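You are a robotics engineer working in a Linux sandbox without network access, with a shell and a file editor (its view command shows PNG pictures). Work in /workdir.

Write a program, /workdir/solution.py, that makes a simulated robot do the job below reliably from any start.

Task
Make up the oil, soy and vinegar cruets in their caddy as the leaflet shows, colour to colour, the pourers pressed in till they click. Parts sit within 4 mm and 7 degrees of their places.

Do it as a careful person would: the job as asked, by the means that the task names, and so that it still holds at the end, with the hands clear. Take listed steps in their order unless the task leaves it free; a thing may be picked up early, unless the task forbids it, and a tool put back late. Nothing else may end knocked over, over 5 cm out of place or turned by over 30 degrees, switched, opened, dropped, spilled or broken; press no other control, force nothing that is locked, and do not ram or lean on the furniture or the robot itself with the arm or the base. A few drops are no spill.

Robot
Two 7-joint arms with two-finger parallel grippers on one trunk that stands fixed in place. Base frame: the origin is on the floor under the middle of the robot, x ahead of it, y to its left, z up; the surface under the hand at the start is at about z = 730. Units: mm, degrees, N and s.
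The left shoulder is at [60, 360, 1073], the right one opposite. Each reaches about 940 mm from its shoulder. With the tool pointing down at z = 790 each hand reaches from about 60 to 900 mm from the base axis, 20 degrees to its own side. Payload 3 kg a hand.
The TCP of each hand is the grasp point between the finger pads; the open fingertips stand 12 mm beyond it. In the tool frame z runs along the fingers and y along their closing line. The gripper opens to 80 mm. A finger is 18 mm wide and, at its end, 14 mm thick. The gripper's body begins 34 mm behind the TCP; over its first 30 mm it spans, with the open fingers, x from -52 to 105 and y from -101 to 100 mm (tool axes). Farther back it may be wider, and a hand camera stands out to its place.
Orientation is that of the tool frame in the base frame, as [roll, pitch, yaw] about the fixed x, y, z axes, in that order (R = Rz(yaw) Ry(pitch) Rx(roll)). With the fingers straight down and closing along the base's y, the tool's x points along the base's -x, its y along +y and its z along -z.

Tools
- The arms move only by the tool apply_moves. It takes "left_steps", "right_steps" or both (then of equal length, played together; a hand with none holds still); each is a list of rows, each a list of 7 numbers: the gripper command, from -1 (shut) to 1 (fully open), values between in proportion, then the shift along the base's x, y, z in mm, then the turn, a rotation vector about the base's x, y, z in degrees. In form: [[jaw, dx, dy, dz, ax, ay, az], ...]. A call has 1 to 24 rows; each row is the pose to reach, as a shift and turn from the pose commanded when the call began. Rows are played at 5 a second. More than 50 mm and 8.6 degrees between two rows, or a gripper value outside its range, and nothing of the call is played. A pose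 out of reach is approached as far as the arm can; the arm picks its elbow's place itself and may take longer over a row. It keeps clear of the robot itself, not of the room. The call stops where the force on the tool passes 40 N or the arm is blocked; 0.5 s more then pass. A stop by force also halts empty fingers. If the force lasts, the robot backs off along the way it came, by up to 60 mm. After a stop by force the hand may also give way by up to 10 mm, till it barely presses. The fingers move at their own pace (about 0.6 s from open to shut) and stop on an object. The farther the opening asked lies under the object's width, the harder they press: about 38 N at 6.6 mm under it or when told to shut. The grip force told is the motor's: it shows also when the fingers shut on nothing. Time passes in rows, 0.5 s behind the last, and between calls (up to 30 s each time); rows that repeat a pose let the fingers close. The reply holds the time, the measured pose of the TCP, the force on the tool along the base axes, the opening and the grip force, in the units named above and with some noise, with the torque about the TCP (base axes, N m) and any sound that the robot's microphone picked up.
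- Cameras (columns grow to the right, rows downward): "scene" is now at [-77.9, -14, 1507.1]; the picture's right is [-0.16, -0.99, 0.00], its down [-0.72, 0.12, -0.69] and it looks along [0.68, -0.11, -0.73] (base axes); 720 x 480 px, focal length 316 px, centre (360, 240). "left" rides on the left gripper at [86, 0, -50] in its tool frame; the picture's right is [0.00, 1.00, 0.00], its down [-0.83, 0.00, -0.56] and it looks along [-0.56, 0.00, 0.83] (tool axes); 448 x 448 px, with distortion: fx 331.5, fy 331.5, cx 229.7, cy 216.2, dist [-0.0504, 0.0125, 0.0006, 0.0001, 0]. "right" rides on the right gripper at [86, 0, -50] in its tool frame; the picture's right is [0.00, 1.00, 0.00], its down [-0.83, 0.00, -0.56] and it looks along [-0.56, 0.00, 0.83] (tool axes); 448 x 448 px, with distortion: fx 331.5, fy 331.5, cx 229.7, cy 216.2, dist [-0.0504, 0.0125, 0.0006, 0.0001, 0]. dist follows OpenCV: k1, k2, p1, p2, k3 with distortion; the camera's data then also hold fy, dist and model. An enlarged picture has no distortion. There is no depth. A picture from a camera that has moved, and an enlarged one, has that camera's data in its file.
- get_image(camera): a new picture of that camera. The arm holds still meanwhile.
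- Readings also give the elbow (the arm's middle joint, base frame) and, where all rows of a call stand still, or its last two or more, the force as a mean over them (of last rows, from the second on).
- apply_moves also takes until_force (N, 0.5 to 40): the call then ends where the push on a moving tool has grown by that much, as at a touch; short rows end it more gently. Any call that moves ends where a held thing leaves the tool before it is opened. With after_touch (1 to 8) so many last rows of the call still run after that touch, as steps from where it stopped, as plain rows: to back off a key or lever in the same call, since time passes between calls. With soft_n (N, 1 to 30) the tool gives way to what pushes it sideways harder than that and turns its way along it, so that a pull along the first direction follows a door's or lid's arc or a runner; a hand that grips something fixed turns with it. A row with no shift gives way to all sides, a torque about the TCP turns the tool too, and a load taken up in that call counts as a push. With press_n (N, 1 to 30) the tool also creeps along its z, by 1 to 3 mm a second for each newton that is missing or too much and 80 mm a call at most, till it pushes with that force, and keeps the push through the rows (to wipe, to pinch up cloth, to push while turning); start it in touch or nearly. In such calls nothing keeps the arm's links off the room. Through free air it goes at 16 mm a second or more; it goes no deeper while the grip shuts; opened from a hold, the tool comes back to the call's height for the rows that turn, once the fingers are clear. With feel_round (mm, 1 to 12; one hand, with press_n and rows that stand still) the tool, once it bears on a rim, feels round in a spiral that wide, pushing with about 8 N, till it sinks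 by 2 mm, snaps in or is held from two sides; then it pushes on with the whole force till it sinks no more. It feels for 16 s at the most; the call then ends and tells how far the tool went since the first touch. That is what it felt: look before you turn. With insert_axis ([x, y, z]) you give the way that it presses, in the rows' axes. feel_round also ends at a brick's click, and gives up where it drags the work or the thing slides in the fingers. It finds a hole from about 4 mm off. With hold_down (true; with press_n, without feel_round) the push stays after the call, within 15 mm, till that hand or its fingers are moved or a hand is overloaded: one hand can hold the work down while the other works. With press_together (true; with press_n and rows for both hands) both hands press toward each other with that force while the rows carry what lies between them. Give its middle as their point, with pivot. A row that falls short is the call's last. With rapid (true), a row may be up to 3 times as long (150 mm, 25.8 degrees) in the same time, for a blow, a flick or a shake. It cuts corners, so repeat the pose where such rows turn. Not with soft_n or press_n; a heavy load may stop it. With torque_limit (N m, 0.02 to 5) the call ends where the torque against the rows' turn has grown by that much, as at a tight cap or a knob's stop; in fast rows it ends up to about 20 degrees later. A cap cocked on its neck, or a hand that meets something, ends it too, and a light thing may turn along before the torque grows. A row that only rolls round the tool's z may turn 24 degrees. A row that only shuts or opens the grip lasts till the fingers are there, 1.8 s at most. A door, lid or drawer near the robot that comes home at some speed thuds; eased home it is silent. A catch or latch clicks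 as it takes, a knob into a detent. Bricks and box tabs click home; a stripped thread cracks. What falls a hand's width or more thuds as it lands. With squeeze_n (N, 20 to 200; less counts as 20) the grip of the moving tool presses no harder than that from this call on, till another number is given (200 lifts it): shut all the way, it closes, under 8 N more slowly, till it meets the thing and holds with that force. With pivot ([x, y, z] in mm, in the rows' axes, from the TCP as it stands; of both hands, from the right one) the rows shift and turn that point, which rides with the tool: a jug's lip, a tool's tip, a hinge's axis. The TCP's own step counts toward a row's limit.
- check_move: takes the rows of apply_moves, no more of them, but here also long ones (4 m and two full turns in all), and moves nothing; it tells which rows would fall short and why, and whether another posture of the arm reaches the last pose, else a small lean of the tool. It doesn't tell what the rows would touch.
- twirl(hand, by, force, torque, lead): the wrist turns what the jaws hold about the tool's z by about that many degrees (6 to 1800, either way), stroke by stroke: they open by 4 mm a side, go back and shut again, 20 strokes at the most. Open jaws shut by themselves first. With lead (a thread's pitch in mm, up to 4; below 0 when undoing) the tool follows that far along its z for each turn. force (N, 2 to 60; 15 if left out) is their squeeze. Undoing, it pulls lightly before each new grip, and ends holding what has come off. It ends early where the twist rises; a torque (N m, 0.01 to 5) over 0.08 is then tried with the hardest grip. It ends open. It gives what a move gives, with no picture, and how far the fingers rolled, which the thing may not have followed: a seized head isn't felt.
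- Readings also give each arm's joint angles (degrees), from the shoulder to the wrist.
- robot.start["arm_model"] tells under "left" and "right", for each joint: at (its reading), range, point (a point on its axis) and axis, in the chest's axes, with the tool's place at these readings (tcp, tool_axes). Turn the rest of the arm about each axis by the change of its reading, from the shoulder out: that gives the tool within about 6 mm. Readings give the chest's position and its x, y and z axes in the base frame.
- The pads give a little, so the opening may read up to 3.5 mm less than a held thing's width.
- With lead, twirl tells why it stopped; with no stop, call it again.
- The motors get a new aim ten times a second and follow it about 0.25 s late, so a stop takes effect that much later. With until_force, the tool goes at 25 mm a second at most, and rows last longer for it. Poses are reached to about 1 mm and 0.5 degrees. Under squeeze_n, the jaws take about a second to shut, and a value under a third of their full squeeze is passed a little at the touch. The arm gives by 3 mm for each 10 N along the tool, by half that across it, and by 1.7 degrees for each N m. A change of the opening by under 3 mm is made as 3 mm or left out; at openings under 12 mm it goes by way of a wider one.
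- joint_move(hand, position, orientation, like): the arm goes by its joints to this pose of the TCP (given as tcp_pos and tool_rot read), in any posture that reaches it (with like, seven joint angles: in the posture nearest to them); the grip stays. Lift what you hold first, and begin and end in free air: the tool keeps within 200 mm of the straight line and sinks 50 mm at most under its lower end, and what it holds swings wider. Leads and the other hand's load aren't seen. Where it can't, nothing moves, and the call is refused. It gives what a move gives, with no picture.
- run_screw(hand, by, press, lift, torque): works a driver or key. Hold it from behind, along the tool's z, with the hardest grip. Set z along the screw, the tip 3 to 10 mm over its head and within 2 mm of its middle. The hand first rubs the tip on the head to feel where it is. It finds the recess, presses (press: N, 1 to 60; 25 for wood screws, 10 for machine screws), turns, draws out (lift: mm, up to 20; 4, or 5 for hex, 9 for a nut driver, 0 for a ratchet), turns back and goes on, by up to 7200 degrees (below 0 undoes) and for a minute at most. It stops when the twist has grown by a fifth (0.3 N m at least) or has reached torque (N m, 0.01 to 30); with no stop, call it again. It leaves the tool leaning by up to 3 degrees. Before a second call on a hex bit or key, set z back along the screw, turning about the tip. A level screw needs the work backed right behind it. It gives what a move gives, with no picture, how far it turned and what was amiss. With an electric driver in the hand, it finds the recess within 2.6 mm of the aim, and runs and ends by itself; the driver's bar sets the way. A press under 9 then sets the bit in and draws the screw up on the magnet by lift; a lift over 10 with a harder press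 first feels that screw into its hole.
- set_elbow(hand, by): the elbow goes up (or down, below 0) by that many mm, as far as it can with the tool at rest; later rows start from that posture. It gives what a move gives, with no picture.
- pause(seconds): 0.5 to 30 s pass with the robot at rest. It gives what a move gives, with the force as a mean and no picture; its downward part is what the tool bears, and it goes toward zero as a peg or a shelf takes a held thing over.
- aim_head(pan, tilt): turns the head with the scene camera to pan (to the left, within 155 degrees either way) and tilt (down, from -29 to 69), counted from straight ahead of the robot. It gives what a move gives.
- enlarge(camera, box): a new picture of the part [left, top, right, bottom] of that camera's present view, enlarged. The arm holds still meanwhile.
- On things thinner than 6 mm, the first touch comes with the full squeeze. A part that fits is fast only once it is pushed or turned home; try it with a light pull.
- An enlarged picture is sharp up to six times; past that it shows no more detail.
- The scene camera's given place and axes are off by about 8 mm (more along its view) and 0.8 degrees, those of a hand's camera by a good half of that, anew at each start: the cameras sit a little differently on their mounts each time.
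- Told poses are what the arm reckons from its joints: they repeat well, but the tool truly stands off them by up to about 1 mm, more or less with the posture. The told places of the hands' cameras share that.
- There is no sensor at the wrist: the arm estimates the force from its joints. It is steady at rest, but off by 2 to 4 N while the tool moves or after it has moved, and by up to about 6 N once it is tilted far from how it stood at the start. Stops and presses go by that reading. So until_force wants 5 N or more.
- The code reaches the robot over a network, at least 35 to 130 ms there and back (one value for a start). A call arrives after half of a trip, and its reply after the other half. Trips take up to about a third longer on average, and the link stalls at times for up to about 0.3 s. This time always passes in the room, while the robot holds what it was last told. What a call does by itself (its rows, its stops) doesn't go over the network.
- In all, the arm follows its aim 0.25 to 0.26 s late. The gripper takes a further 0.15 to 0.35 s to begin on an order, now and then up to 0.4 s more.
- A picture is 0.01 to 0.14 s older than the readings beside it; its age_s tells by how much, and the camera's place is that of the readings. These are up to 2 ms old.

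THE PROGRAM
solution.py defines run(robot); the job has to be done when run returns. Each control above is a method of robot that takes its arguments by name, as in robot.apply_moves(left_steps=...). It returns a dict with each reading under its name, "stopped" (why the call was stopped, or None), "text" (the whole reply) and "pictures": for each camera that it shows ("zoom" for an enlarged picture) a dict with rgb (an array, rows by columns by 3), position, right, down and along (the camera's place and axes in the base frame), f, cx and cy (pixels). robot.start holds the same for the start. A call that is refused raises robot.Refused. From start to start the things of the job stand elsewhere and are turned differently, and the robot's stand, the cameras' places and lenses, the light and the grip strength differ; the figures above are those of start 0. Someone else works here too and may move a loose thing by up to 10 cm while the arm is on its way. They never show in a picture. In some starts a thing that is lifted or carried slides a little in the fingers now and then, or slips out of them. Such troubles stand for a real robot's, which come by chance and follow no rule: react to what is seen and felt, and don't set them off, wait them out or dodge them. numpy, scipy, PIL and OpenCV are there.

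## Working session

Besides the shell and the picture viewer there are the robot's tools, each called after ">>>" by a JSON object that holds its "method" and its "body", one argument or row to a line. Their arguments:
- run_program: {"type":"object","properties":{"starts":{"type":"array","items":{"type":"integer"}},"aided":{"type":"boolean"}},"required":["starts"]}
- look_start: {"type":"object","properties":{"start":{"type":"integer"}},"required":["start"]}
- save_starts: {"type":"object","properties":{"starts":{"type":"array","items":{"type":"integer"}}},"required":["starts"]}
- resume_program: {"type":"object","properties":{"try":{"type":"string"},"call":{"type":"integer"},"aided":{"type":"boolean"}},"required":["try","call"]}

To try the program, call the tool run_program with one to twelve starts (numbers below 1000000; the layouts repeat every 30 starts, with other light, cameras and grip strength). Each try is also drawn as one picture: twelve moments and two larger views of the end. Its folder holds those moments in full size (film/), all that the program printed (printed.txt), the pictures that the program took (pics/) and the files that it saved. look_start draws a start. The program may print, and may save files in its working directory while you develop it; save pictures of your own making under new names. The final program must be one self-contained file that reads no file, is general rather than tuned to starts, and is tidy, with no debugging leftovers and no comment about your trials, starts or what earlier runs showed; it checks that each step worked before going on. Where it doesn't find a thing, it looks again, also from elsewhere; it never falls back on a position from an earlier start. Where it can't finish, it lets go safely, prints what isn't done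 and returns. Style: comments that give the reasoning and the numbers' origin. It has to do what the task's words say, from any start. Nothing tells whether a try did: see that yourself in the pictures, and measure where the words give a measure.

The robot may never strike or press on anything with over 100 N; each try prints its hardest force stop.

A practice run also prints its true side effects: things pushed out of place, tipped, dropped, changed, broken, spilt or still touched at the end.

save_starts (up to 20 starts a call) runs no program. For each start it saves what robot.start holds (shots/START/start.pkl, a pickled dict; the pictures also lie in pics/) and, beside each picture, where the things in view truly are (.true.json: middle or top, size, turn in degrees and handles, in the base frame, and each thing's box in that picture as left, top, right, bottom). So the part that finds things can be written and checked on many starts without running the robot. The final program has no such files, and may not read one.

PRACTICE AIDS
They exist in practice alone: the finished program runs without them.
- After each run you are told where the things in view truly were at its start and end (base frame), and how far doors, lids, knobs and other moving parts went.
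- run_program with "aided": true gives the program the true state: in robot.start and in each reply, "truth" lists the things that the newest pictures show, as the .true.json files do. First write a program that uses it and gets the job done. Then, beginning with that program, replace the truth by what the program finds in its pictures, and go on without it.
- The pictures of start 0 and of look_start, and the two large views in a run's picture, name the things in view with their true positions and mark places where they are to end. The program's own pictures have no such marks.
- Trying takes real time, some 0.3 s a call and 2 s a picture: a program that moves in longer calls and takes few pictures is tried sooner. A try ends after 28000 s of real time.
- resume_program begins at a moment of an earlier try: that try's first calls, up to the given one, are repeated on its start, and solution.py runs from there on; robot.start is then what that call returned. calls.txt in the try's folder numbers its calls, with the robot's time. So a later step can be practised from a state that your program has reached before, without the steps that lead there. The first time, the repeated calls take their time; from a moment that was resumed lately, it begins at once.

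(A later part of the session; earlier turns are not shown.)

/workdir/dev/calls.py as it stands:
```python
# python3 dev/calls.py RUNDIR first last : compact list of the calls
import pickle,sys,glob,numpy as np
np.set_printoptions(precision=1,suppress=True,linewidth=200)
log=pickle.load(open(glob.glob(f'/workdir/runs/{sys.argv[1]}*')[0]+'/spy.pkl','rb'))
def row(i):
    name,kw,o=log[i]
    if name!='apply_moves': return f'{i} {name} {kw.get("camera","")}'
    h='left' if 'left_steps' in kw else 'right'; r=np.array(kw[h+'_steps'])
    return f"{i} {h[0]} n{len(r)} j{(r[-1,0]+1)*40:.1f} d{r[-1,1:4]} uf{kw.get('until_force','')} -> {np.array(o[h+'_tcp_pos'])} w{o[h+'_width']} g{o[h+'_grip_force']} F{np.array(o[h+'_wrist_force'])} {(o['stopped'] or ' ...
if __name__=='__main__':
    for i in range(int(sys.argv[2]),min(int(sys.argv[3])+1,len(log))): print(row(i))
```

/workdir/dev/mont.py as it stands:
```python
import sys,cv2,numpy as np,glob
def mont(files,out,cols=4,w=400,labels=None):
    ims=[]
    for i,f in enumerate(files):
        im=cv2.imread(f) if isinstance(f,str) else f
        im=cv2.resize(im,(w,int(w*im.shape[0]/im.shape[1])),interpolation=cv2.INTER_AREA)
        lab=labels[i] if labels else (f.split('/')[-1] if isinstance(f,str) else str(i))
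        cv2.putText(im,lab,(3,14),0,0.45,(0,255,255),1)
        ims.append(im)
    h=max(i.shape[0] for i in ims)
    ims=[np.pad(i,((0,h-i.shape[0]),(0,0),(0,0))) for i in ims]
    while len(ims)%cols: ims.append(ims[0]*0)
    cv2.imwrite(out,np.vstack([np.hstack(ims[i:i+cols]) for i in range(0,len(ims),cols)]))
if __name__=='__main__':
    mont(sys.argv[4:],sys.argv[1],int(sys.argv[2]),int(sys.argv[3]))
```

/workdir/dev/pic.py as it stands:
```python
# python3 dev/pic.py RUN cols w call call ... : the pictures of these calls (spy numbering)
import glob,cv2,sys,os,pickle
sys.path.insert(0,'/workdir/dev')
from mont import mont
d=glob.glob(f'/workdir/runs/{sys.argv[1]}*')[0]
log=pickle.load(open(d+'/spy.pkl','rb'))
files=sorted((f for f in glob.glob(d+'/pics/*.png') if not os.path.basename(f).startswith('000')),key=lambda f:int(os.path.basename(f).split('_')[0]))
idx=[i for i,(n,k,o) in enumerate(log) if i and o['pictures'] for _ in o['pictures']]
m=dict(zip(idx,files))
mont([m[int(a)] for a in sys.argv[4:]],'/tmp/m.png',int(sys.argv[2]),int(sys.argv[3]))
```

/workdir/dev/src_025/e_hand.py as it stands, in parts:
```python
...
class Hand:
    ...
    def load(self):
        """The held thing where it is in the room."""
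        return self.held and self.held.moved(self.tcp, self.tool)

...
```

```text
truly, at the start (base frame, mm): oil cruet middle [852.0, 276.0, 812.0], turned 21.0 degrees; drip ring middle [584.0, -238.0, 748.0], turned 71.0 degrees; dust cap middle [800.0, -260.0, 757.0], turned -113.0 degrees; soy cruet middle [778.0, 418.0, 756.0], turned 2.0 degrees; drip ring middle [575.0, -348.0, 748.0], turned -66.0 degrees; dust cap middle [722.0, -360.0, 757.0], turned -66.0 degrees; vinegar cruet middle [603.0, 75.0, 812.0], turned 134.0 degrees; drip ring middle [603.0, -418.0, 748.0], turned 36.0 degrees; dust cap middle [770.0, -424.0, 757.0], turned 104.0 degrees; pourer middle [808.0, -88.0, 758.0], turned 146.0 degrees; pourer middle [821.0, -533.0, 747.0], turned 139.0 degrees; pourer middle [717.0, -576.0, 747.0], turned 90.0 degrees; bottle caddy middle [703.0, -70.0, 762.0], turned -90.0 degrees; long bamboo board middle [723.0, -70.0, 745.0], turned -90.0 degrees; cruet leaflet middle [993.0, -370.0, 863.0], turned -90.0 degrees
truly, at the end (base frame, mm): oil cruet middle [703.0, 18.0, 826.0], turned -10.0 degrees; drip ring middle [702.0, 19.0, 882.0], turned 87.0 degrees; dust cap middle [703.0, 18.0, 933.0], turned -129.0 degrees; soy cruet middle [703.0, -70.0, 826.0], turned -40.0 degrees; drip ring middle [704.0, -70.0, 882.0], turned -48.0 degrees; dust cap middle [704.0, -70.0, 933.0], turned -81.0 degrees; vinegar cruet middle [703.0, -158.0, 826.0], turned 104.0 degrees; drip ring middle [703.0, -158.0, 882.0], turned 56.0 degrees; dust cap middle [704.0, -158.0, 933.0], turned 134.0 degrees; pourer middle [703.0, 18.0, 911.0], turned 98.0 degrees; pourer middle [703.0, -70.0, 911.0], turned -156.0 degrees; pourer middle [703.0, -158.0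, 911.0], turned 71.0 degrees; green tray middle [473.0, -835.0, 745.0], turned -90.0 degrees
.95 0.01 0.14 [ 0.  0. -1.]
  DBG inspect black cap 1.01 [ 800.06 -260.95  757.5 ] [0. 0. 1.] moved [-0.2   0.14  0.01]
DBG black cap: seat right cost 0.2 (22, 17, 0, 14.4, 0) 33.0 lean 0 [ 800.06 -260.95  766.     -0.      0.     15.  ]
  DBG hover 0.96 [-0.44  0.06  0.  ]
  DBG down stop [ 6.48  2.09 21.89]
Setback: the fingers met something on their way down to the black cap
  DBG flip 0.97 0.02 0.78 [0. 0. 1.] 0.96 0.01 0.14 [ 0.  0. -1.]
  DBG inspect black cap 0.99 [ 799.81 -260.97  757.5 ] [0. 0. 1.] moved [-0.24 -0.02 -0.  ]
DBG black cap: seat right cost 0.3 (22, 17, 0, 14.4, 0) 33.0 lean 0 [ 799.81 -260.97  766.     -0.      0.    -15.  ]
  DBG hover 0.92 [-0.12  0.57 -0.  ]
  DBG down stop [ 7.11  2.6  21.2 ]
Setback: the fingers met something on their way down to the black cap
  DBG flip 0.95 0.04 0.61 [0. 0. 1.] 0.95 0.01 0.11 [ 0.  0. -1.]
  DBG inspect black cap 0.99 [ 799.81 -261.06  757.5 ] [0. 0. 1.] moved [-0.   -0.09 -0.  ]
DBG black cap: seat right cost 0.4 (22, 17, 0, 14.4, 0) 33.0 lean 0 [ 799.81 -261.06  766.     -0.      0.     45.  ]
  DBG hover 0.96 [-0.03  0.11 -0.01]
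  DBG width 15.3 4.3 17
  DBG gauge 0.83 [-0.03 -0.1  -0.01] 0.0
  DBG gauge 0.72 [-0.05 -0.12 -0.12] 0.0
  DBG aim 0.66 [-0.99 -0.69  0.03]
  DBG spread 1.0 3.1 height 59.4
  DBG press 14 18.1 None
  DBG press 22 0.0 None
  DBG after 0.92 [0.51 0.07 1.06] tilt 1.4
  DBG flip 0.82 0.07 0.66 [0. 0. 1.] 0.82 0.01 0.13 [ 0.  0. -1.]
  DBG inspect black cap 0.88 [ 721.9  -361.07  757.5 ] [0. 0. 1.] moved [-0.28  0.08  0.01]
DBG black cap: seat right cost 0.7 (22, 17, 0, 14.4, 0) 33.0 lean 0 [ 721.9  -361.07  766.     -0.      0.     45.  ]
  DBG hover 0.81 [ 0.06  0.18 -0.  ]
  DBG width 15.2 3.8 17
  DBG gauge 0.83 [-0.05 -0.23 -0.15] 0.0
  DBG gauge 0.79 [-0.03 -0.14 -0.  ] 0.0
  DBG aim 0.68 [-0.24 -0.82  0.03]
  DBG spread 0.9 3.6 height 60.4
  DBG press 14 0.1 None
  DBG after 0.82 [ 0.47 -0.21  0.73] tilt 0.9
  DBG flip 0.95 0.08 0.65 [-0.  0.  1.] 0.95 0.00 0.08 [ 0.  0. -1.]
  DBG inspect black cap 1.04 [ 770.   -424.94  757.5 ] [-0.  0.  1.] moved [0.05 0.27 0.01]
DBG black cap: seat right cost 1.6 (22, 17, 0, 14.4, 0) 33.0 lean 0 [ 770.   -424.94  766.     -0.     -0.    -15.  ]
  DBG hover 0.99 [0.02 0.32 0.01]
  DBG width 15.2 4.1 17
  DBG gauge 0.68 [-0.01 -0.33  0.03] 0.0
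  DBG gauge 0.76 [ 0.05 -0.05  0.33] 0.0
  DBG aim 0.61 [-0.55  0.31  0.04]
  DBG spread 1.0 3.3 height 57.8
  DBG press 14 0.1 None
  DBG after 0.75 [0.21 0.05 0.83] tilt 0.9
cpu 158 s

start 20: the program ran to its end; ended at 1138 s after 607 calls; force stops 0; side effects: none; picture: runs/025_start20/film.png
truly, at the start (base frame, mm): oil cruet middle [728.0, 528.0, 756.0], turned 178.0 degrees; drip ring middle [527.0, 124.0, 748.0], turned 23.0 degrees; dust cap middle [741.0, 134.0, 757.0], turned -154.0 degrees; soy cruet middle [788.0, 298.0, 812.0], turned -67.0 degrees; drip ring middle [496.0, -283.0, 745.0], turned 31.0 degrees; dust cap middle [816.0, -358.0, 757.0], turned -20.0 degrees; vinegar cruet middle [636.0, 328.0, 812.0], turned -15.0 degrees; drip ring middle [589.0, -259.0, 748.0], turned 91.0 degrees; dust cap middle [703.0, -297.0, 757.0], turned 169.0 degrees; pourer middle [745.0, 65.0, 758.0], turned 65.0 degrees; pourer middle [757.0, -213.0, 758.0], turned 54.0 degrees; pourer middle [738.0, -357.0, 758.0], turned -125.0 degrees; bottle caddy middle [653.0, 30.0, 762.0], turned -90.0 degrees; long bamboo board middle [673.0, 30.0, 745.0], turned -90.0 degrees
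truly, at the end (base frame, mm): oil cruet middle [653.0, 118.0, 826.0], turned -113.0 degrees; drip ring middle [652.0, 118.0, 882.0], turned 14.0 degrees; dust cap middle [653.0, -57.0, 933.0], turned 101.0 degrees; soy cruet middle [653.0, 31.0, 826.0], turned -98.0 degrees; drip ring middle [652.0, 31.0, 882.0], turned 166.0 degrees; dust cap middle [653.0, 31.0, 933.0], turned 10.0 degrees; vinegar cruet middle [653.0, -57.0, 826.0], turned -45.0 degrees; drip ring middle [653.0, -56.0, 882.0], turned 101.0 degrees; dust cap middle [653.0, 118.0, 933.0], turned -6.0 degrees; pourer middle [653.0, 118.0, 911.0], turned 82.0 degrees; pourer middle [653.0, 31.0, 911.0], turned 124.0 degrees; pourer middle [653.0, -57.0, 911.0], turned -79.0 degrees; green tray middle [423.0, -735.0, 745.0], turned -90.0 degrees
 0.98 0.01 0.22 [ 0.  0. -1.]
  DBG inspect black cap 1.02 [ 438.   -158.33  745.5 ] [ 0. -0.  1.] moved [0.16 1.67 0.  ]
DBG black cap: seat left cost 0.7 (22, 17, 0, 14.4, 0) 33.0 lean 0 [ 438.   -158.33  754.      0.      0.    -60.  ]
  DBG hover 0.98 [-0.09  0.7   0.04]
  DBG width 15.6 3.2 17
  DBG gauge 0.92 [0.02 0.08 0.14] 0.0
  DBG gauge 0.71 [-0.    0.32  0.02] 0.0
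  DBG aim 0.61 [-0.72  0.32  0.03]
  DBG spread 1.0 4.8 height 57.5
  DBG press 14 0.5 None
  DBG after 0.91 [ 0.34 -0.2   1.06] tilt 1.0
  DBG flip 0.90 0.02 0.68 [ 0. -0.  1.] 0.90 0.01 0.13 [ 0. -0. -1.]
  DBG inspect black cap 0.92 [ 815.54 -357.04  757.5 ] [ 0. -0.  1.] moved [-0.46 -0.41 -0.  ]
DBG black cap: seat right cost 0.2 (22, 17, 0, 14.4, 0) 33.0 lean 0 [ 815.54 -357.04  766.      0.      0.      0.  ]
  DBG hover 0.98 [-0.2  -0.13 -0.  ]
  DBG width 15.2 4.1 17
  DBG gauge 0.62 [-0.01  0.09 -0.09] 0.0
  DBG gauge 0.79 [-0.03  0.26 -0.02] 0.0
  DBG aim 0.68 [ 0.24 -0.35  0.03]
  DBG spread 0.9 2.1 height 58.6
  DBG press 14 0.5 None
  DBG after 0.89 [0.23 0.28 0.87] tilt 1.0
  DBG flip 1.00 0.01 0.11 [ 0. -0. -1.] 1.00 0.02 0.82 [0. 0. 1.]
  DBG inspect black cap 1.02 [739.83 135.7  757.5 ] [0. 0. 1.] moved [-0.33  0.12  1.64]
DBG black cap: seat left cost 6.2 (25, 17, 0.4, 14.4, 0) 33.0 lean 0 [ 739.83  135.7   769.     -0.      0.   -225.  ]
  DBG hover 1.00 [ 1.11 -0.65  0.03]
  DBG down stop [ 6.56 -2.25 21.17]
Setback: the fingers met something on their way down to the black cap
  DBG flip 0.98 0.05 0.86 [ 0. -0.  1.] 0.93 0.01 0.52 [ 0. -0. -1.]
  DBG inspect black cap 1.02 [739.94 135.79 757.5 ] [ 0. -0.  1.] moved [0.11 0.09 0.  ]
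DBG black cap: move left cost 2.2 (22, 17, 0, 14.4, 0) 33.0 lean 20 [740.42 136.27 765.88 -14.14  14.15  45.  ]
  DBG hover 0.90 [ 0.57 -0.5   0.05]
  DBG width 15.4 3.4 17
  DBG put [437.84 160.   730.  ] [0. 0. 1.] [438.52 159.61 754.05   9.86  17.17 -29.87] False [-0.02 -0.01 -0.35]
  DBG flip 0.93 0.02 0.44 [ 0. -0.  1.] 0.93 0.02 0.10 [ 0. -0. -1.]
  DBG inspect black cap 0.96 [436.2  160.64 745.5 ] [ 0. -0.  1.] moved [-1.65  0.64  0.  ]
DBG black cap: seat right cost 0.7 (22, 17, 0, 14.4, 0) 33.0 lean 0 [436.2  160.64 754.     0.     0.    60.  ]
  DBG hover 0.95 [ 0.69 -1.1   0.01]
  DBG width 15.4 4.1 17
  DBG gauge 0.81 [-0.    0.12  0.11] 0.0
  DBG gauge 0.90 [0.01 0.45 0.1 ] 0.0
  DBG aim 0.61 [ 0.55 -0.09  0.04]
  DBG spread 0.7 3.5 height 58.3
  DBG press 14 0.4 None
  DBG after 0.96 [-0.01  0.24  0.4 ] tilt 0.5
cpu 230 s
```

```bash
cd /workdir; for s in 1 2 3 4 5 6 9 12 20 23; do echo "== $s: $(grep Setback runs/025_start$s/printed.txt | cut -c10-80 | uniq -c | tr '\n' ';' | tr -s ' ')"; done; grep -n -m1 -B7 -A12 "red pourer: move" runs/025_start9/printed.txt | cut -c1-150
```

```text
== 1: 
== 2:  1 the red ring is not under the fingers;
== 3:  1 the blue ring does not go in;
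== 4:  4 there is no way to take the black cap;
== 5:  6 there is no way to take the black cap; 1 the green ring does not sit in its place; 1 the right hand did not get where it was sent (stopped in row 4 (right h;
== 6:  2 the fingers met something on their way down to the black cap;
== 9:  1 the red pourer is not under the fingers; 17 there is no way to take the red pourer;
== 12: 
== 20:  1 the fingers met something on their way down to the black cap; 1 there is no way to take the black cap; 1 the fingers met something on their way down to the black cap;
== 23:  1 the green ring does not sit in its place; 1 the right hand did not get where it was sent (stopped in row 4 (right h; 2 the right hand did not get where it was sent (stopped in row 5 (right h;
14-DBG early red pourer [ 906.7  -274.65  746.36] 19.5 None
15-DBG early green pourer [ 658.   -499.14  758.35] 4.2 4.2
16-DBG early blue pourer [ 714.31 -701.85  750.69] 3.6 3.6
17-DBG early black cap [ 761.46 -441.58  757.5 ] 1.7 1.7
18-DBG early black cap [ 726.35 -519.62  757.5 ] 1.7 1.7
19-DBG early black cap [ 715.98 -576.37  757.5 ] 5.0 5.0
20-  DBG inspect red pourer 0.74 [ 905.09 -273.85  746.36] [0.13 0.99 0.  ] moved [-1.61  0.8   0.  ]
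21:DBG red pourer: move right cost 19.2 (52, 8.8, 0.6, 0, 0) 24.8 lean 90 [ 904.37 -253.59  754.31   -2.86  -22.32  -97.32]
22-  DBG hover 0.00 [ 0.04 -0.01  0.  ]
23-Setback: the red pourer is not under the fingers
24-DBG early red pourer [ 905.09 -273.85  746.36] 20.7 None
25-  DBG inspect red pourer 0.04 [ 903.08 -276.92  746.35] [-0.01  1.   -0.  ] moved [-2.   -3.07 -0.01]
26-  DBG found red pourer 0.70 [ 992. -283.  746.] tilt 90
27-  DBG inspect red pourer 0.76 [ 990.53 -280.99  746.37] [-0.42  0.91  0.  ] moved [-1.57  0.18  0.01]
28-Setback: there is no way to take the red pourer
29-DBG early red pourer [ 990.53 -280.99  746.37] None None
30-  DBG inspect red pourer 0.78 [ 990.5  -281.16  746.36] [-0.42  0.91  0.  ] moved [-0.02 -0.17 -0.  ]
31-Setback: there is no way to take the red pourer
32-DBG early red pourer [ 990.5  -281.16  746.36] None None
33-  DBG inspect red pourer 0.74 [ 990.58 -281.05  746.36] [-0.42  0.91  0.  ] moved [ 0.08  0.11 -0.  ]
```

```bash
cd /workdir && python3 dev/calls.py 025_start9 52 72 | cut -c1-150; python3 - <<'E'
import pickle
log=pickle.load(open('/workdir/runs/025_start9/spy.pkl','rb'))
for i in range(52,72):
    n,k,o=log[i]
    if n=='apply_moves': print(i,o['t'],o['right_tool_rot'],o['right_joint angles'])
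E
```

```text
52 enlarge right
53 r n2 j80.0 d[0.3 0.2 4.2] uf -> [ 561.3 -349.5  929.7] w80.1 g0.1 F[-0.9  0.9  0.4]  
54 r n13 j80.0 d[ 71.8 -12.   80.1] uf -> [ 633.  -361.8 1010. ] w80.1 g0.1 F[-1.4  0.9 -0.3]  
55 enlarge right
56 r n15 j80.0 d[ 83.9  44.8 -78.7] uf -> [ 716.8 -316.8  931.2] w80.1 g0.1 F[-1.7  0.1  0. ]  
57 enlarge right
58 r n24 j80.0 d[121.5  34.7  -9.4] uf -> [ 839.1 -282.3  922.6] w80.1 g0.0 F[-0.3  1.3  0.2]  
59 r n3 j80.0 d[ 5.1  1.6 -0.6] uf -> [ 843.8 -280.3  921.2] w80.1 g0.0 F[-1.9  1.5  0.8]  
60 get_image right
61 enlarge right
62 r n14 j80.0 d[  8.6  51.  -67.2] uf -> [ 852.7 -229.4  854.6] w80.1 g0.2 F[-1.6  2.3  1.8]  
63 get_image right
64 enlarge right
65 r n15 j24.8 d[ 51.9 -24.1 -60.3] uf -> [ 903.8 -253.5  794. ] w24.4 g0.1 F[-0.4  1.6  0.1]  
66 r n2 j24.8 d[ 0.2 -0.  -3.3] uf -> [ 904.8 -253.5  791. ] w24.4 g0.1 F[-0.9  1.6  1.1]  
67 enlarge right
68 r n5 j24.8 d[ 0.3  0.1 45.2] uf -> [ 905.1 -253.3  835.6] w24.4 g0.0 F[-2.1  2.8 -0.1]  
69 r n7 j24.8 d[  0.2   0.1 206.5] uf -> [ 904.3 -253.4 1042.5] w24.4 g0.1 F[-1.3  0.8  2.3]  
70 r n24 j24.8 d[-71.  -27.3 -40.6] uf -> [ 833.5 -280.5 1002. ] w24.4 g0.0 F[-1.2 -0.4  0.3]  
71 r n2 j24.8 d[  8.4   0.8 -32.2] uf -> [ 842.5 -279.6  968.9] w24.4 g0.0 F[-1.9  0.1  1.1]  
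72 r n4 j24.8 d[ -0.1  -0.  -47.9] uf -> [ 842.6 -279.6  921.6] w24.4 g0.1 F[-0.5  0.1  0.6]  
53 89.9 [180.0, 20.0, -135.4] [-22.7, 1.6, 23.7, 144.2, 34.5, 23.4, -74.3]
54 93.1 [-179.9, -0.3, -100.7] [-20.9, 8.4, 21.4, 117.9, -4.2, 54.2, -76.6]
56 96.8 [179.9, 10.0, -40.5] [-23.8, 35.7, 31.5, 93.2, -12.2, 63.3, -129.5]
58 132.4 [179.7, -0.4, -168.8] [3.3, 55.6, 4.4, 54.4, -3.6, 70.4, -4.2]
59 133.6 [179.9, 0.1, -173.9] [3.9, 56.9, 3.5, 52.5, -3.1, 70.6, 0.8]
62 137.3 [179.9, 19.9, 140.8] [20.2, 56.8, -13.0, 68.1, -7.1, 43.8, 58.0]
65 150.0 [157.7, 0.1, 82.6] [16.2, 72.8, -15.5, 51.1, 11.3, 36.1, 103.7]
66 151.1 [157.7, 0.2, 82.6] [16.0, 73.6, -15.5, 50.0, 11.3, 36.3, 103.7]
68 152.8 [157.7, 0.2, 82.6] [16.8, 67.7, -15.9, 54.4, 11.2, 38.0, 103.1]
69 173.6 [157.7, 0.2, 82.6] [17.1, 53.6, -17.9, 49.3, 9.6, 57.0, 102.7]
70 179.0 [179.9, 0.1, -174.2] [6.3, 50.6, -0.8, 51.6, 0.7, 77.7, -0.2]
71 180.1 [179.9, 0.1, -174.3] [6.2, 54.7, -0.8, 49.2, 0.7, 76.0, -0.1]
```

```bash
cd /workdir && python3 dev/pic.py 025_start9 4 380 60 63 67 73
```

```text
(no output)
```

View /tmp/m.png

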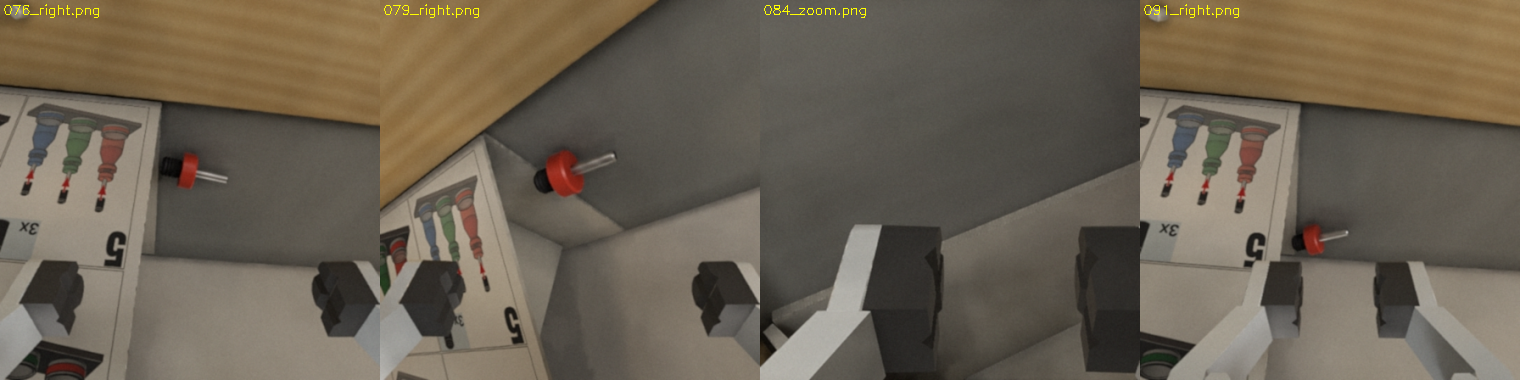

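```bash
cd /workdir; wc -l dev/src/*.py
```

```text
  169 dev/src/a_shapes.py
  225 dev/src/b_view.py
  193 dev/src/c_find.py
  154 dev/src/d_body.py
  151 dev/src/e_hand.py
  125 dev/src/f_bench.py
  132 dev/src/g_plan.py
  583 dev/src/h_job.py
 1732 total
```

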